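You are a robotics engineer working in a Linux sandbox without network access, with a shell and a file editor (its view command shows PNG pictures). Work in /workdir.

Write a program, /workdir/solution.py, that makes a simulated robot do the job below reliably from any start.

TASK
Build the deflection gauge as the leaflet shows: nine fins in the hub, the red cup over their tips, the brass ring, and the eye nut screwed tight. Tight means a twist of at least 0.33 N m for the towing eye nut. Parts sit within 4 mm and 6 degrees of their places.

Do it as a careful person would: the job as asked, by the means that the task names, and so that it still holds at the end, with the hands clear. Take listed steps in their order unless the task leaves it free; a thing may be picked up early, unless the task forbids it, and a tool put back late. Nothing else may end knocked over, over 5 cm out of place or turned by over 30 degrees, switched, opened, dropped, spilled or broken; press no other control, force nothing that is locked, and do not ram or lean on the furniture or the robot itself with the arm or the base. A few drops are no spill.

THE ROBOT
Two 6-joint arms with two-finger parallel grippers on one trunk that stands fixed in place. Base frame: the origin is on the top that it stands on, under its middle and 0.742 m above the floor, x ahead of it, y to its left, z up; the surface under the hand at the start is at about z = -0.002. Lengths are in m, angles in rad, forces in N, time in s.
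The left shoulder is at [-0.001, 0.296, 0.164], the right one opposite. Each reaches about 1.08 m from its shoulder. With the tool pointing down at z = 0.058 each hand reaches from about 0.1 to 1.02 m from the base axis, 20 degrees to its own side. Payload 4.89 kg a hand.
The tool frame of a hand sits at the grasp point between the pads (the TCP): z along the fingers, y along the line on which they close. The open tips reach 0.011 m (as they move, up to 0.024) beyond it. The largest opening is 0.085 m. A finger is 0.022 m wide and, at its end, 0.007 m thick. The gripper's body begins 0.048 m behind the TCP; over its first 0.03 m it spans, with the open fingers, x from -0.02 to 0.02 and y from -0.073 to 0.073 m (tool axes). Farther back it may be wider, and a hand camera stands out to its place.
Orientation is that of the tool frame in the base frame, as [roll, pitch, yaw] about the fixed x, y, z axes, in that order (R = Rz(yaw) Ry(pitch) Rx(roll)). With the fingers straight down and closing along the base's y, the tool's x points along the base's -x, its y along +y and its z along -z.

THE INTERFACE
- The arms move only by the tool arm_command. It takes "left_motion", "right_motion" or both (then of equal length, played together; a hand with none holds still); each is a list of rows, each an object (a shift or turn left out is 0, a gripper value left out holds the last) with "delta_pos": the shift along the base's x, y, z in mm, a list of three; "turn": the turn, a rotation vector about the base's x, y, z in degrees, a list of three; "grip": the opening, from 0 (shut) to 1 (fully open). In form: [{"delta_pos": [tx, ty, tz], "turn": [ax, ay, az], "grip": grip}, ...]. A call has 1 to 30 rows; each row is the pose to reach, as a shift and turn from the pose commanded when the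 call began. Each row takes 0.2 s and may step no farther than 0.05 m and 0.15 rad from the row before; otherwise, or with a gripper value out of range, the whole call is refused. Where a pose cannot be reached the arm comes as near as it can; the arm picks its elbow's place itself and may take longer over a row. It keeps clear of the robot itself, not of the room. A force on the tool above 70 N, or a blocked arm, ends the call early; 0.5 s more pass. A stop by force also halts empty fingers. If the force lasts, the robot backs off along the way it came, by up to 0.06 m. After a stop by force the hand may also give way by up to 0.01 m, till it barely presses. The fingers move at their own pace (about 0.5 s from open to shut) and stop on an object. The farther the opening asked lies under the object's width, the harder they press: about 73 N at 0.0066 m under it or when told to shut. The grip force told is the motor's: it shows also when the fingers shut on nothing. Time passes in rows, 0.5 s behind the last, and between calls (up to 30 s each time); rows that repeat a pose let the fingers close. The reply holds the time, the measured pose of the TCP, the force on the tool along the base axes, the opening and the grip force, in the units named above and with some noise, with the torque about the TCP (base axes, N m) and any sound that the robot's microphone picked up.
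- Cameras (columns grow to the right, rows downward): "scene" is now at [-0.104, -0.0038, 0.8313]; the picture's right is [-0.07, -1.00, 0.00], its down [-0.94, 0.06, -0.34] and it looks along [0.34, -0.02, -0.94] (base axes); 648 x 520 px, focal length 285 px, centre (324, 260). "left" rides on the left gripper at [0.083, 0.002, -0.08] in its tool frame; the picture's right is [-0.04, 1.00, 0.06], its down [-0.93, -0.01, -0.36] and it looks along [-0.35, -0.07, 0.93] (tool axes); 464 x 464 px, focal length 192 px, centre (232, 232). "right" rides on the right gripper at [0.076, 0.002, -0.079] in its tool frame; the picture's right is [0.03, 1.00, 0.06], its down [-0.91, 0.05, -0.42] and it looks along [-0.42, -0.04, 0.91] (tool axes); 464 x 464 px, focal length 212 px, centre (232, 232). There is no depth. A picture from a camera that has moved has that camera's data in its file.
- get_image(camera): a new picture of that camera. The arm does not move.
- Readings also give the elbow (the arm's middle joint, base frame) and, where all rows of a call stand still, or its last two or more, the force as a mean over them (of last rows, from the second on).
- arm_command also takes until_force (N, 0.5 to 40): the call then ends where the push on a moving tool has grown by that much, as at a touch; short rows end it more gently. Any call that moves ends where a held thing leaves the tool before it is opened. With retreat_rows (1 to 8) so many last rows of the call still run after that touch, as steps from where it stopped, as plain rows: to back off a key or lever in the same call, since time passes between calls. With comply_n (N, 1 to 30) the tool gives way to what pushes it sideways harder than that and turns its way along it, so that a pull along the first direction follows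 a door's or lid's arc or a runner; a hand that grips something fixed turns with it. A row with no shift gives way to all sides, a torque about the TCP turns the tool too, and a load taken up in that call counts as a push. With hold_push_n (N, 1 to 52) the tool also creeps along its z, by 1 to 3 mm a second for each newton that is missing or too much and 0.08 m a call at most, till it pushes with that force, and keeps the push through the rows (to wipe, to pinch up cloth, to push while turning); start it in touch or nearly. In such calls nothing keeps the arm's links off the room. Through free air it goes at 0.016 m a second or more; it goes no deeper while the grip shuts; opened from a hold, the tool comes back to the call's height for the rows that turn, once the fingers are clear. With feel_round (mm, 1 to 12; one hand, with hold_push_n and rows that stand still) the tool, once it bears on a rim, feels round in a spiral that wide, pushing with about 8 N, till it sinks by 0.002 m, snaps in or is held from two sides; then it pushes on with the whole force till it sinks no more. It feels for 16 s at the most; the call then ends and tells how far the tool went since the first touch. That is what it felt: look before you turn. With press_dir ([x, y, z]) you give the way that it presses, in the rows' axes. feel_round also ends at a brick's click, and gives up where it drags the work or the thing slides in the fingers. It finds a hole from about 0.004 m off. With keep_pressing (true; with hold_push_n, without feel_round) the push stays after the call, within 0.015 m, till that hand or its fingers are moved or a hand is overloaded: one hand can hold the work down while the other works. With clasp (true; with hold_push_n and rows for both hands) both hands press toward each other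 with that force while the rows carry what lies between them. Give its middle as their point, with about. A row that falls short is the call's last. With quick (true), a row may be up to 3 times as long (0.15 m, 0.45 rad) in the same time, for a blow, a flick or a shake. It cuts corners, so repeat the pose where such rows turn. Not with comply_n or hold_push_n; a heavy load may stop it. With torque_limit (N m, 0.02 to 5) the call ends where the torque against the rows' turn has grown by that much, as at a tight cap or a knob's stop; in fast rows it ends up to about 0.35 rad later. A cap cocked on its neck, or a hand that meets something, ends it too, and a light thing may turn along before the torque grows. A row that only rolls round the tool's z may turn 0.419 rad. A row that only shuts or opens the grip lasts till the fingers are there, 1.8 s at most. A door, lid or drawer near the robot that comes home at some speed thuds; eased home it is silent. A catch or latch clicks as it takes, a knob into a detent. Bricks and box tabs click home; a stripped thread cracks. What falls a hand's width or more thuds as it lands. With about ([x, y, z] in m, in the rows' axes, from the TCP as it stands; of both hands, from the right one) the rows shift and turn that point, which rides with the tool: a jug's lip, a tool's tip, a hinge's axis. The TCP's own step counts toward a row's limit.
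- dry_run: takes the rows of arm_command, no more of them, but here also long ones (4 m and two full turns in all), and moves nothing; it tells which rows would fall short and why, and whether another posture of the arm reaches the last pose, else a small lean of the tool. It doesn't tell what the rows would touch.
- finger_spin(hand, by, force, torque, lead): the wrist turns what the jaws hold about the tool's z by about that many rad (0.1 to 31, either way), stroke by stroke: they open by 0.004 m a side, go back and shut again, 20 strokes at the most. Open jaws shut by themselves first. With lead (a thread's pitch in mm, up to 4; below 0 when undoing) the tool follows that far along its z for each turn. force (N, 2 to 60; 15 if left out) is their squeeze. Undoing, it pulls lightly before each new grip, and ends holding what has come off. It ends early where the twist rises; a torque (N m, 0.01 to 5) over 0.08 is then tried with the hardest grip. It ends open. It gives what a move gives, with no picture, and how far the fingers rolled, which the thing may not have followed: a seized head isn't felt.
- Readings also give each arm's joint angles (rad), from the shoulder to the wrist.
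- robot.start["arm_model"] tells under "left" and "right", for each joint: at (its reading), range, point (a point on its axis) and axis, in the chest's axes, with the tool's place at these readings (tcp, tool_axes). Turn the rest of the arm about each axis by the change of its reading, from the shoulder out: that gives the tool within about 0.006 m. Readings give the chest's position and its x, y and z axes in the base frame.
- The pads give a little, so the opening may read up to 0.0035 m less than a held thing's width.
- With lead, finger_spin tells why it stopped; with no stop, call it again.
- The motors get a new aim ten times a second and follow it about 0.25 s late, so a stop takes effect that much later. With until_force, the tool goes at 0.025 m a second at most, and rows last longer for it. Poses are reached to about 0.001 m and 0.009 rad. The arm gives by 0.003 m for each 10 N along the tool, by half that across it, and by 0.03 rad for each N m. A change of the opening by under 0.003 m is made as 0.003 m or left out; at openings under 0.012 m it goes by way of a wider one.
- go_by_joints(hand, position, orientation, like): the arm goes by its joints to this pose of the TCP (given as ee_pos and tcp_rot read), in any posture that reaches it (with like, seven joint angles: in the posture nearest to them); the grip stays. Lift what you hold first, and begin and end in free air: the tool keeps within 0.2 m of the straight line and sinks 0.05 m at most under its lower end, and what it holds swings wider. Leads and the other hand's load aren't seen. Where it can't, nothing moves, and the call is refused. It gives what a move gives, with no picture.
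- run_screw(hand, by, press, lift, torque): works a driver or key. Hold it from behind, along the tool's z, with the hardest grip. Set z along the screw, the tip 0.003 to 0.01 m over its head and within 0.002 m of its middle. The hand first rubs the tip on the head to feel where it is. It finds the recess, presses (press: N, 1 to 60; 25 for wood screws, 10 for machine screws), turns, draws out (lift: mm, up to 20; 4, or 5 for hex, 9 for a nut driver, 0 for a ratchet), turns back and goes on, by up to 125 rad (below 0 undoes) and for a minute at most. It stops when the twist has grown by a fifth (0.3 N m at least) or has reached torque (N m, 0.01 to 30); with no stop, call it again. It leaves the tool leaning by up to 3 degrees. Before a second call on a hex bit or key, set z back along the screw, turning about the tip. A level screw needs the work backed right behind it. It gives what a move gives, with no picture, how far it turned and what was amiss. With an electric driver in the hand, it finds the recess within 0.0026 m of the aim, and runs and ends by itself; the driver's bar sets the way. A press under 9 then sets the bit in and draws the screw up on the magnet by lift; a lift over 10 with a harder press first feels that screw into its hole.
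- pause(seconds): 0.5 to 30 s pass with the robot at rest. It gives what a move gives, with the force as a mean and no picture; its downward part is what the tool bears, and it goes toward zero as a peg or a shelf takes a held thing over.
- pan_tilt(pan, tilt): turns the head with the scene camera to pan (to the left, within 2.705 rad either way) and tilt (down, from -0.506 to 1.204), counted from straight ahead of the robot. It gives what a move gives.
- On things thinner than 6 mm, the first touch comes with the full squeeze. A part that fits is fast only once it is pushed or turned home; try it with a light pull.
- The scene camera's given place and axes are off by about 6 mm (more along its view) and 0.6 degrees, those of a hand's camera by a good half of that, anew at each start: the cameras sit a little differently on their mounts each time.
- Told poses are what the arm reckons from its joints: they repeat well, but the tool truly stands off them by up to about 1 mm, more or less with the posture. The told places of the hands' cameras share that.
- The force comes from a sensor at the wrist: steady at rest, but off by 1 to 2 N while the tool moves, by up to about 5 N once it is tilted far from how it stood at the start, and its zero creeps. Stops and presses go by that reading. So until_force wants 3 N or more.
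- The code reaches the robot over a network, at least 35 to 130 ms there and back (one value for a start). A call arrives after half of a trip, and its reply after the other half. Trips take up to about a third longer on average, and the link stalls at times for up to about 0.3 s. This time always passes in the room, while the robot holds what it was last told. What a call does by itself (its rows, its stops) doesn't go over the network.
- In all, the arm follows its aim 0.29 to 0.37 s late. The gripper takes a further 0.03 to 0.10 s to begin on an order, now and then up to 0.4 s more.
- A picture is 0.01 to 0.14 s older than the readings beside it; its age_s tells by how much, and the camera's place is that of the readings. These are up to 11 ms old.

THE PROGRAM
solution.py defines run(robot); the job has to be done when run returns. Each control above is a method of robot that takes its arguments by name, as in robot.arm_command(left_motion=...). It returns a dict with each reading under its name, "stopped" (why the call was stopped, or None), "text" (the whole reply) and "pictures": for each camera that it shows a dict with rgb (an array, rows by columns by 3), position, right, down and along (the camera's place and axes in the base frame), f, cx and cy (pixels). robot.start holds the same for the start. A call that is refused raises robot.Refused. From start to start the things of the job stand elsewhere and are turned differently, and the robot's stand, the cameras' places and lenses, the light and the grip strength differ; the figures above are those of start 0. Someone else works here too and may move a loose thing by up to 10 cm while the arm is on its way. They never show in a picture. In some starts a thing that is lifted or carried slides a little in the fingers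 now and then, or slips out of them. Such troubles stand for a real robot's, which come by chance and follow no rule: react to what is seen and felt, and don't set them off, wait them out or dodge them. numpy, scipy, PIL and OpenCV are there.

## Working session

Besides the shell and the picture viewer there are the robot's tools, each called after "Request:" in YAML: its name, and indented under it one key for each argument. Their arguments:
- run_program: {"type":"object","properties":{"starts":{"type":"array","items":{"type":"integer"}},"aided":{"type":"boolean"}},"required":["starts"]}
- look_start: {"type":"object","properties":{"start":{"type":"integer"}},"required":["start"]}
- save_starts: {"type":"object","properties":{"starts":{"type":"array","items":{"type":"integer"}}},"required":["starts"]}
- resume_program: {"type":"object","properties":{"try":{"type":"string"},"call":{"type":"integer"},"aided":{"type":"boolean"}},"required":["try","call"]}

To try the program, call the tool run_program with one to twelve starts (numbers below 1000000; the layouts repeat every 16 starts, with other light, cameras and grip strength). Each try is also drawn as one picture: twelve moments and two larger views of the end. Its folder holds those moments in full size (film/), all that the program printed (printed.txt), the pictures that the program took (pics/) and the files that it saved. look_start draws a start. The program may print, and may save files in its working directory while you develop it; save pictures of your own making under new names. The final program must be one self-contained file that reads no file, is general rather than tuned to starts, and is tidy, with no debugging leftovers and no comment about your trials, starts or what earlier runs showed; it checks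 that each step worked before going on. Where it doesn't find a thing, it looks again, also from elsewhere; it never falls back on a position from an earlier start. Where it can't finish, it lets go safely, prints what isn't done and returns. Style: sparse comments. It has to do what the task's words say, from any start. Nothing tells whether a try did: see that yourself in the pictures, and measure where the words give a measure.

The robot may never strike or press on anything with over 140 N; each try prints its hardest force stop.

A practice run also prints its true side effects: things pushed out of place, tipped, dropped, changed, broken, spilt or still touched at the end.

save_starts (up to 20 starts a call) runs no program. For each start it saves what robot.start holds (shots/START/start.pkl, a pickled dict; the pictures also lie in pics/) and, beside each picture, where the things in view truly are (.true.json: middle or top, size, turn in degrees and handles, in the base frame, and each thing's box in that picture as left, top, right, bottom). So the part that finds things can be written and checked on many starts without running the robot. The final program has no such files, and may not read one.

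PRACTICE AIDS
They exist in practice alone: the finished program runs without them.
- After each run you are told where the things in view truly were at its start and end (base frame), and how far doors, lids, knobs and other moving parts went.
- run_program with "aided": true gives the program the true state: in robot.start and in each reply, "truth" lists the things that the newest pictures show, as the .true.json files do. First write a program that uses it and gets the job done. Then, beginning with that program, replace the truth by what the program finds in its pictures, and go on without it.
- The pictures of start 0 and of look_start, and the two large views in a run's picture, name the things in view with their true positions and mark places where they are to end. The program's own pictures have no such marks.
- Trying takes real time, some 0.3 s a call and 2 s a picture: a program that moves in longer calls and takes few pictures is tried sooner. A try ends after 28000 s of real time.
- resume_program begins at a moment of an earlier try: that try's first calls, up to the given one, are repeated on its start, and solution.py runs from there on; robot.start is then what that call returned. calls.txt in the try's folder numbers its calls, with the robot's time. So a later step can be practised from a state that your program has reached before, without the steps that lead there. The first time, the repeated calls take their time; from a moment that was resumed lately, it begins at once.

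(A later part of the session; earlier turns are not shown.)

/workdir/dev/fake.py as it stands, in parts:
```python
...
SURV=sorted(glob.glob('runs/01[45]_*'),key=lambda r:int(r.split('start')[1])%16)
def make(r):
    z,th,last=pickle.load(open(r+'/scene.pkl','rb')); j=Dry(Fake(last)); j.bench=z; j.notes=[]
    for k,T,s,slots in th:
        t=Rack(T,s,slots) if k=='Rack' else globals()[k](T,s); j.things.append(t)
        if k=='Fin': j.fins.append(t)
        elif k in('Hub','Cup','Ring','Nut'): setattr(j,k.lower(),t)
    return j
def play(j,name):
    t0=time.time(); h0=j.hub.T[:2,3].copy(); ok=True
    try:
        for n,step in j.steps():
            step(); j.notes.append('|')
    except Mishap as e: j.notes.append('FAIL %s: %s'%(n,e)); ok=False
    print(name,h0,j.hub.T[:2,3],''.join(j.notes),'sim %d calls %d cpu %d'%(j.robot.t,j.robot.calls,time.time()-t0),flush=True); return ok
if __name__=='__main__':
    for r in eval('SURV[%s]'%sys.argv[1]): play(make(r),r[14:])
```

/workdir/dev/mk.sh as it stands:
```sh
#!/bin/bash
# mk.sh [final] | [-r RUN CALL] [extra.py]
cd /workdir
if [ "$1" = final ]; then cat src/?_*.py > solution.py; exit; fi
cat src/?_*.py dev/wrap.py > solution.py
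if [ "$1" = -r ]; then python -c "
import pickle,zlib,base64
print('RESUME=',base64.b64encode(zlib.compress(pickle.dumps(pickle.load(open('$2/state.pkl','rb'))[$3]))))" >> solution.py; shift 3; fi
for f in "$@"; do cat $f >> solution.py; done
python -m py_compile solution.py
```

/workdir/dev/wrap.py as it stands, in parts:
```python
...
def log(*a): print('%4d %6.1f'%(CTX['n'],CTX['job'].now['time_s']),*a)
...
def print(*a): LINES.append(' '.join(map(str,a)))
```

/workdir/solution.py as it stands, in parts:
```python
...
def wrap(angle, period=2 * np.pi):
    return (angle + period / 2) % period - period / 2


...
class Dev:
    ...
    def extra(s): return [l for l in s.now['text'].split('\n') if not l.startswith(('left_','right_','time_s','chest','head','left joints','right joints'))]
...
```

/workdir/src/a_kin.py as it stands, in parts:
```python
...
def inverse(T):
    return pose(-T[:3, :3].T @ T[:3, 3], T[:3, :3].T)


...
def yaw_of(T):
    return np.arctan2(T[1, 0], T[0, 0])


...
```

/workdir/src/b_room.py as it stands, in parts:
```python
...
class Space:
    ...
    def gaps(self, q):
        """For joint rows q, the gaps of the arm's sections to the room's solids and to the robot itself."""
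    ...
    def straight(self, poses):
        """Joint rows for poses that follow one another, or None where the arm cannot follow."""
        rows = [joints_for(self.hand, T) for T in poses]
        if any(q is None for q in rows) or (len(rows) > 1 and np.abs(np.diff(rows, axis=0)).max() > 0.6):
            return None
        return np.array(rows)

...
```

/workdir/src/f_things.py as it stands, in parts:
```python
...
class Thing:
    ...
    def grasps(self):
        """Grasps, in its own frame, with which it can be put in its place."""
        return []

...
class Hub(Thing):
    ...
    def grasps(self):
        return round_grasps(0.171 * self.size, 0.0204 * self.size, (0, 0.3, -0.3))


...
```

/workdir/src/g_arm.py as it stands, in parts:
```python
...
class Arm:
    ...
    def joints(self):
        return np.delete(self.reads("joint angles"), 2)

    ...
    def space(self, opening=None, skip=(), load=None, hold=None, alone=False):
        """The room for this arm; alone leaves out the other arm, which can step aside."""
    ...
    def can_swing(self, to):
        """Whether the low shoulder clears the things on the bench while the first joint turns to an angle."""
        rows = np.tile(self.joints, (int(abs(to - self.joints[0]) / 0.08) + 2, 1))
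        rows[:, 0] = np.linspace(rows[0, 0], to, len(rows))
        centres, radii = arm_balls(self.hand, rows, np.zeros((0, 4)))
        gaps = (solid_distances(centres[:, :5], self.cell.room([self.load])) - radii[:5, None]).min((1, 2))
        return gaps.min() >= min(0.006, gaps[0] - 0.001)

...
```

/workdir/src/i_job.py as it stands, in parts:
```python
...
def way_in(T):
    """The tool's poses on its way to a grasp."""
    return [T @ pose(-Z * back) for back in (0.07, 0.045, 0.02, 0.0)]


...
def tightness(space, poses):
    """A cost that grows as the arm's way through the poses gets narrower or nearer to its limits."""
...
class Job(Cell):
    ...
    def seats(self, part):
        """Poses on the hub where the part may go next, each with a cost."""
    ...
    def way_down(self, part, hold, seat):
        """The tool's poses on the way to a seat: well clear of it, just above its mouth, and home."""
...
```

```bash
cd /workdir && export OMP_NUM_THREADS=1 OPENBLAS_NUM_THREADS=1; (python dev/fake.py 1::2 > /tmp/o0 2>&1 &  python dev/fake.py 2::2 > /tmp/o1 2>&1; wait); cat /tmp/o0 /tmp/o1; cat > dev/t9.py <<'E'
exec(open('dev/fake.py').read().replace("__main__","x"))
j=make(SURV[0]); a=j.arms['left']; f=j.fins[5]
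for g in f.grasps()[:4:2]:
    sp=a.space(g.opening,[f],alone=True)
    for name,P in (('pick',way_in(f.T@g.T)),('seat',j.way_down(f,inverse(g.T),HUB_SEATS[0]))):
        q=sp.straight(P); ro,rb=sp.gaps(q); print(name,tightness(sp,P),ro.min(),np.unravel_index(ro.argmin(),(len(P),3,len(sp.room))),rb.min(),rb.argmin()%rb.shape[1],rb.shape)
E
python dev/t9.py
```

```text
1 [0.158 0.007] [0.19 0.01] L|L|L0.9|L0.9|L0.4|L0.9|L0.4|R0.4|R0.4|R0.4|R|L|L0.2R| sim 369 calls 173 cpu 14
3 [0.148 0.101] [0.148 0.101] |R|R0.4|R0.4|R0.4|L0.4|R0.4|R0.4|R0.4|R0.4|R|L|L-0.2R| sim 335 calls 154 cpu 13
5 [ 0.126 -0.011] [0.19 0.03] L|L|L0.4|L0.4|L0.4|L0.4|L0.4|L0.4|L0.4|R0.4|R|R0.4|LR| sim 373 calls 165 cpu 13
7 [0.092 0.191] [0.15 0.11] L|L|L0.9|L0.9|R0.4|R0.4|R0.4|L0.4|L0.9|L2.5|R|R|R-0.2L| sim 370 calls 166 cpu 11
9 [ 0.112 -0.002] [ 0.18 -0.06] L|L|L0.4|L0.4|L0.4|R0.4|R0.4|L0.4|L0.4|L0.4|R|R|L0.2R| sim 357 calls 159 cpu 14
11 [0.148 0.043] [0.18 0.04] L|L|L0.4|L0.4|L0.4|L0.4|L0.4|R0.4|R0.4|FAIL fin 9: no hand can get at the fin sim 219 calls 108 cpu 7
14 [0.184 0.006] [0.19 0.01] L|L|L0.4|L0.4|L0.4|L0.4|L0.4|R0.4|R0.4|R0.4|R|L|R-0.2L| sim 360 calls 162 cpu 13
18 [0.193 0.017] [0.193 0.017] |L|L0.4|L0.4|L0.4|L0.4|L0.4|R0.4|R0.4|R0.4|R|L|L-0.2R| sim 373 calls 160 cpu 14
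4 [0.13  0.126] [0.13  0.126] |L|R0.4|R0.4|L0.4|L0.4|L0.4|R0.4|R2.0|RL1.5|R|R|L-0.2R| sim 368 calls 165 cpu 15
6 [0.208 0.123] [0.208 0.123] |L|L0.4|R0.9|R0.4|R0.4|R0.4|R0.4|L0.4|L0.4|L|R0.4|R-0.2L| sim 343 calls 155 cpu 13
8 [ 0.114 -0.026] [0.18 0.06] R|R|R0.4|L0.4|R0.4|R0.4|R0.4|R0.4|R0.4|R0.4|R|R|L-0.2R| sim 370 calls 165 cpu 14
10 [ 0.128 -0.007] [ 0.19 -0.01] L|L|L0.4|L0.9|L0.4|L0.4|L0.4|L0.4|R0.9|R0.4|R0.4|L!L|L0.8R| sim 371 calls 166 cpu 14
13 [0.214 0.123] [0.2  0.11] L|L|L0.4|R0.4|L0.4|L0.4|L0.4|L0.4|L0.4|FAIL fin 9: no hand can get at the fin sim 250 calls 111 cpu 8
15 [0.133 0.015] [0.18 0.02] L|L|L0.4|L0.4|L0.4|R0.4|R0.4|R0.4|R0.4|R0.4|R|L|L0.0R| sim 344 calls 167 cpu 14
pick 0.4876153036952018 0.006749231308698655 (np.int64(3), np.int64(2), np.int64(30)) 0.1311592645718634 27 (4, 28)
seat 0.0 0.01806370347738266 (np.int64(2), np.int64(2), np.int64(5)) 0.13336166514219255 27 (3, 28)
pick 0.2692097291350364 0.00820526847243309 (np.int64(3), np.int64(2), np.int64(34)) 0.13233264474367618 27 (4, 28)
seat 0.0 0.025373182147741317 (np.int64(1), np.int64(2), np.int64(4)) 0.1387836276194666 27 (3, 28)
```

```bash
cd /workdir && export OMP_NUM_THREADS=1 OPENBLAS_NUM_THREADS=1; cat > dev/why.py <<'E'
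exec(open('dev/fake.py').read().replace("__main__","x"))
def names(j,skip): return ['bench','wall','wall']+['%s%d.%d'%(t.name,i,k) for i,t in enumerate(j.things) if t not in skip for k in range(len(t.body))]
def why(j,a,f,P,op):
    sp=a.space(op,[f],alone=True); q=sp.straight(P)
    if q is None: return 'noIK'
    ro,rb=sp.gaps(q); i=np.unravel_index(ro.argmin(),(len(P),3,len(sp.room))); k=rb.argmin()%rb.shape[1]
    return '%.1f room %.0f p%d sec%d %s; robot %.0f sec%d #%d swing %d'%(tightness(sp,P),ro.min()*1000,i[0],i[1],names(j,[f])[i[2]],rb.min()*1000,k//9,k%9,a.can_swing(q[0,0]))
def explain(j,f,G):
    print('  part',f.centre,round(np.degrees(yaw_of(f.T))),f.T[:3,2],[a.joints[0] for a in j.arms.values()])
    for g in G: print('   %.1f'%g.cost,' || '.join(why(j,a,f,way_in(f.T@g.T),g.opening) for a in j.arms.values()))
E
cat > dev/t9.py <<'E'
exec(open('dev/why.py').read())
for k in (11,12):
    j=make(SURV[k]); play(j,'')
    f=[f for f in j.fins if f.seat is None][0]; explain(j,f,f.grasps())
    for g in f.grasps()[:4]: print('  seat %.1f'%g.cost,' || '.join(why(j,a,f,j.way_down(f,inverse(g.T),j.seats(f)[0][1]),g.opening) for a in j.arms.values()))
E
python dev/t9.py; dev/mk.sh
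```

```text
 [0.148 0.043] [0.18 0.04] L|L|L0.4|L0.4|L0.4|L0.4|L0.4|R0.4|R0.4|FAIL fin 9: no hand can get at the fin sim 219 calls 108 cpu 8
  part [0.177 0.404 0.081] 37 [0.002 0.005 1.   ] [np.float64(1.3999999999999995), np.float64(0.9574018148512238)]
   0.0 noIK || 0.5 room 77 p3 sec2 rack7.1; robot 15 sec2 #5 swing 1
   1.6 noIK || inf room 77 p3 sec2 rack7.1; robot -3 sec2 #5 swing 1
   0.4 inf room 76 p3 sec2 rack7.1; robot -55 sec0 #0 swing 0 || noIK
   2.0 inf room 76 p3 sec2 rack7.1; robot -55 sec0 #0 swing 0 || noIK
   0.3 noIK || inf room 76 p3 sec2 rack7.1; robot 1 sec2 #5 swing 1
   1.9 noIK || inf room 76 p3 sec2 rack7.1; robot -4 sec2 #5 swing 1
   0.9 inf room 75 p3 sec2 rack7.1; robot -8 sec3 #0 swing 0 || noIK
   2.5 inf room 75 p3 sec2 rack7.1; robot -8 sec3 #0 swing 0 || noIK
   1.5 noIK || noIK
   3.1 inf room 76 p3 sec2 rack7.1; robot 6 sec3 #0 swing 0 || noIK
  seat 0.0 inf room -0 p2 sec2 fin6.1; robot 74 sec2 #2 swing 1 || inf room -0 p2 sec2 fin6.1; robot 74 sec2 #2 swing 1
  seat 1.6 inf room -0 p2 sec2 fin6.1; robot 74 sec2 #2 swing 1 || inf room -0 p2 sec2 fin6.1; robot 74 sec2 #2 swing 1
  seat 0.4 1.3 room 4 p2 sec2 fin6.1; robot 77 sec2 #2 swing 1 || 0.9 room 4 p2 sec2 fin6.1; robot 77 sec2 #2 swing 1
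  seat 2.0 0.9 room 4 p2 sec2 fin6.1; robot 77 sec2 #2 swing 1 || 0.9 room 4 p2 sec2 fin6.1; robot 77 sec2 #2 swing 1
 [0.214 0.123] [0.2  0.11] L|L|L0.4|R0.4|L0.4|L0.4|L0.4|L0.4|L0.4|FAIL fin 9: no hand can get at the fin sim 250 calls 111 cpu 8
  part [0.031 0.084 0.079] 166 [-0.003  0.002  1.   ] [np.float64(0.9660292117044085), np.float64(1.3999999999999995)]
   0.0 inf room 74 p3 sec2 rack8.1; robot 7 sec2 #0 swing 1 || inf room 74 p3 sec2 rack8.1; robot 4 sec1 #0 swing 1
   1.6 inf room 74 p3 sec2 rack8.1; robot 7 sec2 #0 swing 1 || inf room 74 p3 sec2 rack8.1; robot 4 sec1 #0 swing 1
   0.4 inf room 57 p3 sec2 leaflet1.1; robot 0 sec2 #0 swing 1 || inf room 57 p3 sec2 leaflet1.1; robot -31 sec1 #0 swing 1
   2.0 inf room 73 p3 sec2 rack8.1; robot 0 sec2 #0 swing 1 || inf room 73 p3 sec2 rack8.1; robot -31 sec1 #0 swing 1
   0.3 0.7 room 73 p3 sec2 rack8.1; robot 13 sec2 #0 swing 1 || 0.7 room 73 p3 sec2 rack8.1; robot 13 sec2 #0 swing 1
   1.9 0.7 room 71 p3 sec2 hub0.2; robot 13 sec2 #0 swing 1 || 0.7 room 71 p3 sec2 hub0.2; robot 13 sec2 #0 swing 1
   0.9 inf room 21 p0 sec2 leaflet1.0; robot -1 sec2 #0 swing 1 || inf room 21 p0 sec2 leaflet1.0; robot -51 sec1 #0 swing 1
   2.5 inf room 72 p3 sec2 rack8.1; robot -1 sec2 #0 swing 1 || inf room 72 p3 sec2 rack8.1; robot -51 sec1 #0 swing 1
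   1.5 inf room -18 p0 sec2 leaflet1.1; robot 7 sec2 #0 swing 1 || inf room -18 p0 sec2 leaflet1.1; robot -26 sec1 #0 swing 1
   3.1 inf room 15 p2 sec1 leaflet1.0; robot 7 sec2 #0 swing 1 || inf room 15 p2 sec1 leaflet1.0; robot -26 sec1 #0 swing 1
  seat 0.0 inf room -0 p2 sec2 fin3.1; robot 66 sec2 #2 swing 1 || inf room -0 p2 sec2 fin3.1; robot 66 sec2 #2 swing 1
  seat 1.6 inf room -0 p2 sec2 fin3.1; robot 86 sec2 #2 swing 1 || inf room -0 p2 sec2 fin3.1; robot 86 sec2 #2 swing 1
  seat 0.4 0.9 room 4 p2 sec2 fin6.1; robot 45 sec2 #2 swing 1 || 0.9 room 4 p2 sec2 fin6.1; robot 45 sec2 #2 swing 1
  seat 2.0 0.9 room 4 p2 sec2 fin6.1; robot 81 sec2 #2 swing 1 || 0.9 room 4 p2 sec2 fin6.1; robot 67 sec1 #0 swing 1
```

Request:
run_program:
  starts: [0,1,3,5]
  aided: true

```text
start 0: the program ran to its end; ended at 739 s after 423 calls; force stops 0; side effects: mandrel cup is still touched; picture: runs/016_start0/film.png
truly, at the start (base frame, m): gauge hub and shaft middle [0.189, 0.033, 0.104], turned -23.0 degrees; gauge fin middle [0.247, 0.32, 0.086], turned 0.0 degrees; gauge fin middle [0.247, 0.277, 0.086], turned 0.0 degrees; gauge fin middle [0.247, 0.233, 0.086], turned 0.0 degrees; gauge fin middle [0.247, 0.19, 0.086], turned 3.0 degrees; gauge fin middle [0.247, 0.146, 0.086], turned 0.0 degrees; gauge fin middle [0.289, -0.121, 0.086], turned 5.0 degrees; gauge fin middle [0.293, -0.164, 0.086], turned 5.0 degrees; gauge fin middle [0.297, -0.208, 0.086], turned 5.0 degrees; gauge fin middle [0.301, -0.251, 0.086], turned 5.0 degrees; red fin cup middle [0.03, 0.274, 0.014], turned 112.0 degrees; towing eye nut middle [0.306, -0.37, 0.008], turned 132.0 degrees; leaflet middle [0.476, -0.035, 0.127], turned -85.0 degrees; duct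 tape middle [0.637, -0.437, 0.021], turned 59.0 degrees; lid middle [0.669, -0.814, 0.146], turned -69.0 degrees; penetrating oil can middle [0.669, -0.814, 0.076], turned -69.0 degrees
truly, at the end (base frame, m): gauge hub and shaft middle [0.175, 0.041, 0.104], turned -24.0 degrees; gauge fin middle [0.212, 0.016, 0.086], turned -35.0 degrees; gauge fin middle [0.187, -0.002, 0.086], turned -75.0 degrees; gauge fin middle [0.148, 0.078, 0.086], turned 125.0 degrees; gauge fin middle [0.206, 0.073, 0.086], turned 46.0 degrees; gauge fin middle [0.177, 0.086, 0.086], turned 86.0 degrees; gauge fin middle [0.131, 0.052, 0.086], turned 166.0 degrees; gauge fin middle [0.157, 0.001, 0.086], turned -114.0 degrees; red fin cup middle [0.004, -0.091, 0.158], turned 52.0 degrees; brass thrust ring middle [0.173, -0.309, 0.003], turned 39.0 degrees; towing eye nut middle [0.306, -0.37, 0.008], turned 132.0 degrees; wooden fin holder middle [0.232, 0.233, 0.015], turned -90.0 degrees; wooden fin holder middle [0.279, -0.187, 0.015], turned -85.0 degrees
Trying again: the fingers did not get hold of the red cup.
Trying again: the hub is no longer where it was.
Trying again: the hub is nowhere to be seen.
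Trying again: the left arm was held up on its way.
Trying again: the left arm was held up on its way.                                           ~~~~~~~~~~~^^^^^^
  File "solution.py", line 1704, in attempt
    self.search(part)
    ~~~~~~~~~~~^^^^^^
  File "solution.py", line 1391, in search
    raise Mishap(f"the {thing.name} is nowhere to be seen")
<run_path>.Mishap: the hub is nowhere to be seen

start 1: the program ran to its end; ended at 521 s after 309 calls; force stops 0; side effects: mandrel fin is still touched; picture: runs/016_start1/film.png
truly, at the start (base frame, m): gauge hub and shaft middle [0.158, 0.007, 0.104], turned 157.0 degrees; gauge fin middle [0.186, 0.372, 0.086], turned 5.0 degrees; gauge fin middle [0.19, 0.328, 0.086], turned 5.0 degrees; gauge fin middle [0.195, 0.283, 0.086], turned 5.0 degrees; gauge fin middle [0.199, 0.239, 0.086], turned 5.0 degrees; gauge fin middle [0.203, 0.195, 0.086], turned 5.0 degrees; gauge fin middle [0.176, -0.123, 0.086], turned 15.0 degrees; gauge fin middle [0.188, -0.166, 0.086], turned 15.0 degrees; gauge fin middle [0.199, -0.21, 0.086], turned 15.0 degrees; gauge fin middle [0.21, -0.253, 0.086], turned 15.0 degrees; red fin cup middle [0.03, 0.221, 0.012], turned -69.0 degrees; brass thrust ring middle [0.043, -0.23, 0.001], turned 119.0 degrees; towing eye nut middle [0.249, -0.312, 0.006], turned -153.0 degrees; duct tape middle [0.535, -0.386, 0.02], turned -65.0 degrees; leaflet middle [0.412, -0.036, 0.12], turned -87.0 degrees; wooden fin holder middle [0.178, -0.192, 0.013], turned -75.0 degrees
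truly, at the end (base frame, m): gauge hub and shaft middle [0.19, 0.011, 0.104], turned 157.0 degrees; gauge fin middle [0.186, 0.372, 0.086], turned 5.0 degrees; gauge fin middle [0.19, 0.328, 0.086], turned 5.0 degrees; gauge fin middle [0.137, 0.044, 0.129], turned 148.0 degrees; gauge fin middle [0.177, 0.055, 0.086], turned 107.0 degrees; gauge fin middle [0.208, 0.054, 0.086], turned 67.0 degrees; gauge fin middle [0.235, 0.001, 0.086], turned -12.0 degrees; gauge fin middle [0.231, 0.032, 0.086], turned 27.0 degrees; gauge fin middle [0.199, -0.21, 0.086], turned 15.0 degrees; gauge fin middle [0.21, -0.253, 0.086], turned 15.0 degrees; red fin cup middle [0.03, 0.221, 0.012], turned -69.0 degrees; brass thrust ring middle [0.043, -0.23, 0.001], turned 119.0 degrees; towing eye nut middle [0.249, -0.312, 0.006], turned -153.0 degrees; wooden fin holder middle [0.179, 0.282, 0.013], turned -85.0 degrees; wooden fin holder middle [0.178, -0.192, 0.013], turned -75.0 degrees; leaflet middle [0.412, -0.036, 0.12], turned -87.0 degrees
Trying again: the fin does not go into its place.
Trying again: the fin does not go into its place.
Trying again: the fin does not go into its place.
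Trying again: the fin does not go into its place.
Trying again: the fin does not go into its place. if fin.seat is None], self.poke_fin))
                ~~~~~~~~~~~~~~^^^^^^^^^^^^^^^^^^^^^^^^^^^^^^^^^^^^^^^^^^^^^^^^^^^^^^^^^^^^^^^
  File "solution.py", line 1626, in seat_part
    raise Mishap(f"the {arm.load.name} does not go into its place")
<run_path>.Mishap: the fin does not go into its place

start 3: the program ran to its end; ended at 316 s after 221 calls; force stops 0; side effects: mandrel fin is still touched; picture: runs/016_start3/film.png
truly, at the start (base frame, m): gauge hub and shaft middle [0.148, 0.101, 0.094], turned 149.0 degrees; gauge fin middle [0.171, -0.162, 0.076], turned 167.0 degrees; gauge fin middle [0.181, -0.121, 0.076], turned 167.0 degrees; gauge fin middle [0.19, -0.08, 0.076], turned 167.0 degrees; gauge fin middle [0.2, -0.039, 0.076], turned 167.0 degrees; gauge fin middle [0.21, 0.002, 0.076], turned 164.0 degrees; gauge fin middle [0.204, 0.183, 0.076], turned 167.0 degrees; gauge fin middle [0.214, 0.224, 0.076], turned 167.0 degrees; gauge fin middle [0.223, 0.265, 0.076], turned 167.0 degrees; gauge fin middle [0.232, 0.306, 0.076], turned 167.0 degrees; red fin cup middle [0.015, 0.255, 0.006], turned -177.0 degrees; brass thrust ring middle [0.11, -0.229, -0.004], turned 70.0 degrees; towing eye nut middle [0.276, -0.224, 0.001], turned -34.0 degrees; leaflet middle [0.435, 0.053, 0.12], turned -93.0 degrees; enamel mug middle [0.579, 0.449, 0.029], turned -94.0 degrees; wooden fin holder middle [0.205, -0.083, 0.007], turned 77.0 degrees
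truly, at the end (base frame, m): gauge hub and shaft middle [0.148, 0.101, 0.094], turned 149.0 degrees; gauge fin middle [0.171, -0.162, 0.076], turned 167.0 degrees; gauge fin middle [0.181, -0.121, 0.076], turned 167.0 degrees; gauge fin middle [0.19, -0.08, 0.076], turned 167.0 degrees; gauge fin middle [0.207, 0.079, 0.122], turned -21.0 degrees; gauge fin middle [0.14, 0.059, 0.076], turned -100.0 degrees; gauge fin middle [0.169, 0.063, 0.076], turned -61.0 degrees; gauge fin middle [0.214, 0.224, 0.076], turned 167.0 degrees; gauge fin middle [0.223, 0.265, 0.076], turned 167.0 degrees; gauge fin middle [0.232, 0.306, 0.076], turned 167.0 degrees; red fin cup middle [0.015, 0.255, 0.006], turned -177.0 degrees; brass thrust ring middle [0.11, -0.229, -0.004], turned 70.0 degrees; towing eye nut middle [0.276, -0.224, 0.001], turned -34.0 degrees; wooden fin holder middle [0.233, 0.241, 0.007], turned 77.0 degrees; wooden fin holder middle [0.205, -0.083, 0.007], turned 77.0 degrees; leaflet middle [0.435, 0.053, 0.12], turned -93.0 degrees
Trying again: the fin does not go into its place.
Trying again: the fin does not go into its place.
Trying again: the fin does not go into its place.
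Trying again: the fin does not go into its place.
Trying again: the fin does not go into its place. if fin.seat is None], self.poke_fin))
                ~~~~~~~~~~~~~~^^^^^^^^^^^^^^^^^^^^^^^^^^^^^^^^^^^^^^^^^^^^^^^^^^^^^^^^^^^^^^^
  File "solution.py", line 1626, in seat_part
    raise Mishap(f"the {arm.load.name} does not go into its place")
<run_path>.Mishap: the fin does not go into its place

start 5: the program ran to its end; ended at 1180 s after 670 calls; force stops 1, the hardest at 102 N; side effects: mandrel eye is still touched; picture: runs/016_start5/film.png
truly, at the start (base frame, m): gauge hub and shaft middle [0.126, -0.011, 0.098], turned -4.0 degrees; gauge fin middle [0.234, 0.257, 0.081], turned -6.0 degrees; gauge fin middle [0.23, 0.216, 0.081], turned -6.0 degrees; gauge fin middle [0.226, 0.175, 0.081], turned -6.0 degrees; gauge fin middle [0.222, 0.134, 0.081], turned -6.0 degrees; gauge fin middle [0.218, 0.093, 0.081], turned -6.0 degrees; gauge fin middle [0.154, -0.081, 0.081], turned -21.0 degrees; gauge fin middle [0.139, -0.12, 0.081], turned -21.0 degrees; gauge fin middle [0.122, -0.163, 0.081], turned -20.0 degrees; gauge fin middle [0.115, -0.198, 0.081], turned -21.0 degrees; red fin cup middle [-0.01, 0.241, 0.012], turned -166.0 degrees; brass thrust ring middle [-0.03, -0.181, 0.003], turned 76.0 degrees; towing eye nut middle [0.216, -0.097, 0.008], turned 10.0 degrees; leaflet middle [0.4, 0.074, 0.133], turned -86.0 degrees; lid middle [0.584, -0.829, 0.152], turned -71.0 degrees; duct tape middle [0.472, -0.435, 0.024], turned -68.0 degrees
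truly, at the end (base frame, m): gauge hub and shaft middle [0.118, 0.094, 0.068], turned -58.0 degrees; gauge fin middle [0.078, 0.078, 0.068], turned -180.0 degrees; gauge fin middle [0.159, 0.076, 0.068], turned -3.0 degrees; gauge fin middle [0.145, 0.07, 0.091], turned -17.0 degrees; gauge fin middle [0.115, 0.067, 0.102], turned -90.0 degrees; gauge fin middle [0.081, 0.085, 0.04], turned 171.0 degrees; gauge fin middle [0.09, 0.071, 0.091], turned -165.0 degrees; red fin cup middle [0.119, 0.158, 0.086], turned 93.0 degrees; brass thrust ring middle [0.12, 0.18, 0.088], turned 157.0 degrees; towing eye nut middle [-0.009, -0.3, 0.171], turned 0.0 degrees; wooden fin holder middle [0.217, 0.205, 0.013], turned -95.0 degrees; wooden fin holder middle [0.115, -0.141, 0.013], turned -111.0 degrees; leaflet middle [0.4, 0.074, 0.133], turned -86.0 degrees
Trying again: the fingers did not get hold of the red cup.
Trying again: the red cup is no longer where it was.
Trying again: the hub is no longer where it was.
Trying again: the hub is nowhere to be seen.
Trying again: the hub is nowhere to be seen.
Trying again: the left arm was held up on its way.
Trying again: the left arm was held up on its way.                                           ~~~~~~~~~~~^^^^^^
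  File "solution.py", line 1704, in attempt
    self.search(part)
    ~~~~~~~~~~~^^^^^^
  File "solution.py", line 1391, in search
    raise Mishap(f"the {thing.name} is nowhere to be seen")
<run_path>.Mishap: the hub is nowhere to be seen
```

```bash
cd /workdir
head -42 runs/016_start0/log.txt | sed 's/  */ /g' | cut -c1-170; grep -n "red cup" runs/016_start0/log.txt | head -8 | sed 's/  */ /g'| cut -c1-170; grep -A8 -B3 -m1 "sight hub False" runs/016_start0/log.txt | sed 's/  */ /g'| cut -c1-200
```

```text
 32 58.1 find red cup True [0.0297 0.2742 0.0121] pic 13 TRUE-own [ 0.3 -0.2 0.6] tilt 0/0
 32 58.1 find brass ring True [ 0.1732 -0.3082 0.0029] pic 13 TRUE-own [-0.2 -0.8 0.1] tilt 0/0
 32 58.1 find eye nut True [ 0.3123 -0.3672 0.0076] pic 13 TRUE-own [-1.1 -1.6 1.5] tilt 103/102
 32 58.1 bench -1.9 size 1.000 TRUE-own [ 0.4 -0.5 -0.9] tilt 0/0
 32 58.1 STEP making room around the hub cpu 28
 32 58.1 STEP fin 1 cpu 28
 35 86.3 sight fin True pic 14 score 0.53 n 69 [ 0. -0.1 0.1] [ 0.1 -0.1 -0. ] TRUE-own [ 0.4 0.1 -0.5] tilt 0/0
 38 92.7 take left fin True cost 0.00 [0.2446 0.1457 0.0915] w 5.3/5.0 F [-0.8 -0.4 0.4] 70.0
 42 97.5 sight hub True pic 15 score 0.76 n 172 [-0.1 0.3 0. ] [ 0. 0. -0.] TRUE-own [ 0.5 -0.9 -0.9] tilt 0/0
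 42 97.5 hold left by left pic 15 score 0.46 n 50 [0.2 0.2 0. ] [ 0. -0. 0.] TRUE-own [ 0. -0.5 -0.3] tilt 0/0
 44 105.0 lower -0.1 stop True F [-0.1 0.1 0.9] M [-4.4 -4.1 1. ]
 46 109.1 STEP fin 2 cpu 30
 50 114.2 sight fin True pic 16 score 0.57 n 75 [-0.1 -0. 0.1] [ 0.3 -0.2 0. ] TRUE-own [ 0.6 -0.5 -0.1] tilt 0/0
 53 120.3 take left fin True cost 0.40 [ 0.2863 -0.1205 0.0911] w 5.3/5.0 F [-0.3 0.2 0.2] 70.4
 60 130.1 sight hub True pic 17 score 0.65 n 119 [0.3 0.2 0. ] [0. 0. 0.6] TRUE-own [ 0.2 -1.1 -0.9] tilt 0/0
 60 130.1 hold left by left pic 17 score 0.44 n 49 [-0.1 -0.2 0.1] [-0. 0. -0.] TRUE-own [ 1.3 -0.1 -0.1] tilt 0/0
 62 136.9 lower 4.6 stop True F [-1.1 -0.4 0.2] M [-0.1 22. -1.1]
 67 143.6 look right [ 0.3585 -0.0358 0.1933]
 67 143.6 hold left by right pic 18 score 0.69 n 68 [0.8 0. 0.1] [-0. 0.1 0. ] TRUE-own [-0.7 -0. 0.4] tilt 0/0
 70 145.1 sight hub True pic 19 score 0.65 n 119 [-0. -0. -0.] [0. 0. 0.2] TRUE-own [ 0.2 -1.1 -0.9] tilt 0/0
 70 145.1 hold left by left pic 19 score 0.43 n 48 [-0.4 -0.1 0.1] [-0. 0. -0.] TRUE-own [ 0.1 -0. 0.5] tilt 0/0
 72 152.8 lower -0.5 stop True F [-0.1 0.3 1.3] M [-8.9 -1.4 4. ]
 74 156.8 STEP fin 3 cpu 32
 78 163.0 sight fin True pic 20 score 0.51 n 77 [-0.1 0. 0. ] [ 0.1 -0.1 0.1] TRUE-own [ 0.5 0. -0.3] tilt 0/0
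 81 169.1 take left fin True cost 0.40 [0.2445 0.1902 0.0913] w 5.3/5.0 F [-0.7 0.9 0.4] 70.1
 88 180.4 sight hub True pic 21 score 0.62 n 118 [-0.4 0.6 0. ] [ 0. 0. -0.1] TRUE-own [ 0.6 -1.7 -0.9] tilt 0/0
 88 180.4 hold left by left pic 21 score 0.50 n 50 [ 0.1 -0.2 0. ] [-0. 0. -0.] TRUE-own [-0.1 0.1 -0.4] tilt 0/0
 90 188.0 lower -0.6 stop True F [0.1 0. 0.7] M [-6.6 -3.8 1. ]
 92 191.9 STEP fin 4 cpu 34
 99 204.4 sight fin True pic 22 score 0.61 n 76 [-0. -0. 0.] [ 0.3 -0.1 -0.4] TRUE-own [ 0.4 -0. 0. ] tilt 0/0
 102 210.6 take left fin True cost 0.40 [ 0.2906 -0.164 0.091 ] w 5.3/5.0 F [-0.2 0.9 0.2] 70.4
 110 224.1 sight hub True pic 23 score 0.67 n 123 [-0. -0.8 0.1] [ 0. 0. -0.1] TRUE-own [ 0.7 -0.9 -1. ] tilt 0/0
 110 224.1 hold left by left pic 23 score 0.50 n 49 [-0.7 -0. 0.1] [-0. 0. 0.] TRUE-own [ 0.2 -0.3 0.6] tilt 0/0
 112 231.9 lower -0.7 stop True F [-0.3 -0.4 1.6] M [-10.8 6.8 2. ]
 114 236.1 STEP fin 5 cpu 36
 121 247.4 sight fin True pic 24 score 0.55 n 76 [-0. 0. 0.] [ 0.3 -0. -0.6] TRUE-own [ 0.1 -0.1 -0.1] tilt 0/0
 124 253.4 take left fin True cost 0.40 [ 0.2989 -0.2507 0.0911] w 5.3/5.0 F [-0.3 -0.2 0.4] 70.1
 130 266.2 sight hub True pic 25 score 0.66 n 116 [ 0.2 -0.1 0. ] [ 0. 0. -0.4] TRUE-own [ 0.5 -0.8 -1. ] tilt 0/0
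 130 266.2 hold left by left pic 25 score 0.55 n 50 [-0.7 -0.3 0.2] [-0. 0. -0.] TRUE-own [ 0.5 0.4 -0. ] tilt 0/0
 132 273.8 lower -0.2 stop True F [ 0.2 -0.3 1.4] M [-3.6 8.5 0.1]
 134 277.9 STEP fin 6 cpu 37
 138 287.1 sight fin True pic 26 score 0.57 n 73 [-0.1 -0.1 0. ] [ 0.1 -0. 0.2] TRUE-own [ 0.4 -0.2 -0. ] tilt 0/0
1: 32 58.1 find red cup True [0.0297 0.2742 0.0121] pic 13 TRUE-own [ 0.3 -0.2 0.6] tilt 0/0
76: 235 472.4 STEP the red cup cpu 41
77: 242 484.8 sight red cup True pic 38 score 0.71 n 149 [ 0.2 -0. -0.1] [0. 0. 0.] TRUE-own [ 0.1 -0.2 0.6] tilt 0/0
79:Trying again: the fingers did not get hold of the red cup.
81: 248 495.1 take right red cup False cost 0.00 [0.0299 0.2742 0.0121] w 49.2/35.4 F [ 0.2 0.3 -0.6] 0.0
82: 248 495.1 take right red cup False cost 0.00 [0.0299 0.2742 0.0121] w 49.2/35.4 F [ 0.2 0.3 -0.6] 0.0
83: 254 504.5 sight red cup True pic 39 score 0.74 n 147 [ 2.3 -3.5 0.1] [ 0. 0. -0.] TRUE-own [-0.2 0.3 0.5] tilt 0/0
84: 257 510.8 take right red cup True cost 0.00 [0.032 0.2705 0.0122] w 35.2/35.4 F [ 0.2 -0.4 0.7] 72.8
 248 495.1 take right red cup False cost 0.00 [0.0299 0.2742 0.0121] w 49.2/35.4 F [ 0.2 0.3 -0.6] 0.0
 254 504.5 sight red cup True pic 39 score 0.74 n 147 [ 2.3 -3.5 0.1] [ 0. 0. -0.] TRUE-own [-0.2 0.3 0.5] tilt 0/0
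 257 510.8 take right red cup True cost 0.00 [0.032 0.2705 0.0122] w 35.2/35.4 F [ 0.2 -0.4 0.7] 72.8
 262 517.6 sight hub False pic 40 score 0.40 n 37 [ 1.2 1.3 -0. ] [0. 0. 0.3] TRUE-own [ 0.9 -0.8 -1.1] tilt 0/0
Trying again: the hub is no longer where it was.
 262 517.6 look left None
 262 517.6 look right None
 262 517.6 look left None
 262 517.6 look right None
 262 517.6 look left None
 262 517.6 look right None
 270 532.8 look left [0.3317 0.0734 0.2629]
```

```bash
cd /workdir && ls && wc -l src/*.py && cat dev/mk.sh && cat dev/wrap.py && ls runs | tail -20
```

```text
__pycache__
dev
pics
runs
shots
solution.py
src
start0
  147 src/a_kin.py
  204 src/b_room.py
  114 src/c_shapes.py
  283 src/d_sight.py
  155 src/e_find.py
  180 src/f_things.py
  186 src/g_arm.py
  151 src/h_cell.py
  303 src/i_job.py
 1723 total
#!/bin/bash
# mk.sh [final] | [-r RUN CALL] [extra.py]
cd /workdir
if [ "$1" = final ]; then cat src/?_*.py > solution.py; exit; fi
cat src/?_*.py dev/wrap.py > solution.py
if [ "$1" = -r ]; then python -c "
import pickle,zlib,base64
print('RESUME=',base64.b64encode(zlib.compress(pickle.dumps(pickle.load(open('$2/state.pkl','rb'))[$3]))))" >> solution.py; shift 3; fi
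for f in "$@"; do cat $f >> solution.py; done
python -m py_compile solution.py


# ======== dev wrapper
import pickle,time,traceback,base64,zlib
np.set_printoptions(precision=4,suppress=True,linewidth=220)
PICS=[];STATE={}; CTX={'n':0,'truth':[],'tag':'','job':None}
RESUME=None
def r1(v,k=1000): return np.round(np.asarray(v,float)*k,1)
def log(*a): print('%4d %6.1f'%(CTX['n'],CTX['job'].now['time_s']),*a)
class Spy:
    def __init__(s,r): s.r=r; s.start=r.start; s.Refused=r.Refused
    def __getattr__(s,name):
        f=getattr(s.r,name)
        def call(**kw):
            CTX['n']+=1
            try: r=f(**kw)
            except s.Refused as e: log('   REFUSED',name,str(e)[:200]); raise
            CTX['truth']=r.get('truth',CTX['truth'])
            if name=='get_image':
                p=dict(r['pictures'][kw['camera']]); j=CTX['job']
                p.update(cam=kw['camera'],tag=CTX['tag'],truth=CTX['truth'],n=CTX['n'],last={k:v for k,v in j.now.items() if k not in('pictures','truth','arm_model')},state=snapshot(j))
                p['rgb']=cv2.imencode('.png',p['rgb'])[1]; PICS.append(p)
            elif name=='dry_run':
                if 'every row' not in r['text']: log('   DRY',r['text'][:230].replace('\n',' '))
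            else:
                x=[l for l in r['text'].split('\n') if not l.startswith(('left_','right_','time_s','chest','head','left joints','right joints')) and 'changed by as much' not in l]
                if x: log('   NOTE',' | '.join(x)[:230])
            return r
        return call
def snapshot(j):
    if j.nut is None: return None
    allt=list(j.things)+[p for p in [j.hub,*j.fins,j.cup,j.ring,j.nut] if p not in j.things]
    return dict(bench=j.bench,things=[(type(t).__name__,t.T,t.size,t.seat,t in j.things,round((t.shape.faces[...,1].max()-.018)/RACK_PITCH*2+1)) for t in allt],
                arms={h:(a.mount.copy(),allt.index(a.load) if a.load else None,a.hold,a.least_width,a.seating) for h,a in j.arms.items()})
def restore(j,S):
    j.bench=S['bench']; allt=[]; j.things=[]; j.fins=[]
    for k,T,s,seat,there,slots in S['things']:
        t=Rack(T,s,slots) if k=='Rack' else globals()[k](T,s); t.seat=seat; allt.append(t)
        if there: j.things.append(t)
        if k=='Fin': j.fins.append(t)
        elif k in('Hub','Cup','Ring','Nut'): setattr(j,k.lower(),t)
    for h,(m,i,hold,lw,se) in S['arms'].items():
        a=j.arms[h]; a.mount[:]=m; a.load=None if i is None else allt[i]; a.hold=hold; a.least_width=lw; a.seating=se
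TC={'fin':('gauge fin',(.03,0,.08)),'hub':('hub',(0,0,.1063)),'red cup':('cup',(0,0,.0153)),'brass ring':('ring',(0,0,.005)),'eye nut':('nut',(0,0,.029))}
def vs_truth(t):
    name,c=TC[t.name]; c=apply(t.T,np.array(c)*t.size); C=[x for x in CTX['truth'] if name in x['name']]
    if not C: return ''
    x=min(C,key=lambda x:np.linalg.norm(c-x['centre']))
    return 'TRUE-own %s tilt %d/%d'%(r1(t.T[:3,:3].T@(x['centre']-c)),x['tilt'],np.degrees(np.arccos(np.clip(t.T[2,2],-1,1))))
def trace(cls,name,after,before=None):
    f=getattr(cls,name)
    def g(s,*a,**k):
        b=before(s,*a,**k) if before else None
        r=f(s,*a,**k); after(s,r,b,*a,**k); return r
    setattr(cls,name,g)
LAST={}
trace(Fit,'refine',lambda s,r,b,*a,**k:LAST.update(fit=s))
def delta(A,B): D_=inverse(A)@B; return '%s %s'%(r1(D_[:3,3]),r1(np.degrees(turn_vector(D_[:3,:3])),1))
def fs(): return 'pic %d score %.2f n %d'%(len(PICS)-1,LAST['fit'].score,LAST['fit'].count)
trace(Cell,'sight',lambda s,r,b,t,v:log('  sight',t.name,r,fs(),delta(b,LAST['fit'].T),vs_truth(t)),lambda s,t,v:t.T)
trace(Cell,'find',lambda s,r,b,t,*a:log('  find',t.name,r,t.centre,'pic',len(PICS)-1,vs_truth(t)))
trace(Job,'measure_hold',lambda s,r,b,a,v,*x:log('  hold',a.hand,'by',v.hand,fs(),delta(b,a.hold),vs_truth(a.load)),lambda s,a,*x:a.hold)
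trace(Job,'lower',lambda s,r,b,a,*x:log('  lower %.1f'%(r*1000),'stop',bool(s.now['stopped']),'F',r1(a.load.T[:3,:3].T@(a.reads('contact_force')-b),1),'M',r1(a.load.T[:3,:3].T@a.reads('moment'),100)),lambda s,a,*x:a.reads('contact_force'))
trace(Job,'take',lambda s,r,b,a,t,g:log(' take',a.hand,t.name,r,'cost %.2f'%g.cost,t.centre,'w %.1f/%.1f'%(a.width*1000,g.width*1000),'F',a.reads('contact_force'),a.reads('grasp_force')))
trace(Arm,'look',lambda s,r,b,*a,**k:log('  look',s.hand,r and r.eye))
def run(robot):
    job=CTX['job']=Job(Spy(robot)); t0=time.process_time()
    try:
        first=0
        if RESUME: first,S=pickle.loads(zlib.decompress(base64.b64decode(RESUME))); restore(job,S)
        else:
            CTX['tag']='survey'; job.survey(); log('bench %.1f size %.3f'%(job.bench*1000,job.hub.size),vs_truth(job.hub))
        if 'experiment' in globals(): return experiment(job)
        for k,(name,step) in list(enumerate(job.steps()))[first:]:
            STATE[CTX['n']]=(k,snapshot(job)); CTX['tag']=name; log('STEP',name,'cpu %.0f'%(time.process_time()-t0)); job.attempt(step)
        STATE[CTX['n']]=(k+1,snapshot(job)); log('DONE')
    except Exception: log('FAILED',traceback.format_exc()[-700:])
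    finally:
        pickle.dump(PICS,open('pics.pkl','wb')); pickle.dump(STATE,open('state.pkl','wb'))
        open('log.txt','w').write('\n'.join(LINES)+'\n'); _print('\n'.join(l[:200] for l in LINES if 'Trying' in l or 'DONE' in l)[-600:],*[l[-300:] for l in LINES if 'FAILED' in l])
LINES=[]; _print=print
def print(*a): LINES.append(' '.join(map(str,a)))
013_start0
014_start13
014_start15
014_start4
014_start7
015_start0
015_start1
015_start10
015_start11
015_start14
015_start18
015_start3
015_start5
015_start6
015_start8
015_start9
016_start0
016_start1
016_start3
016_start5
```

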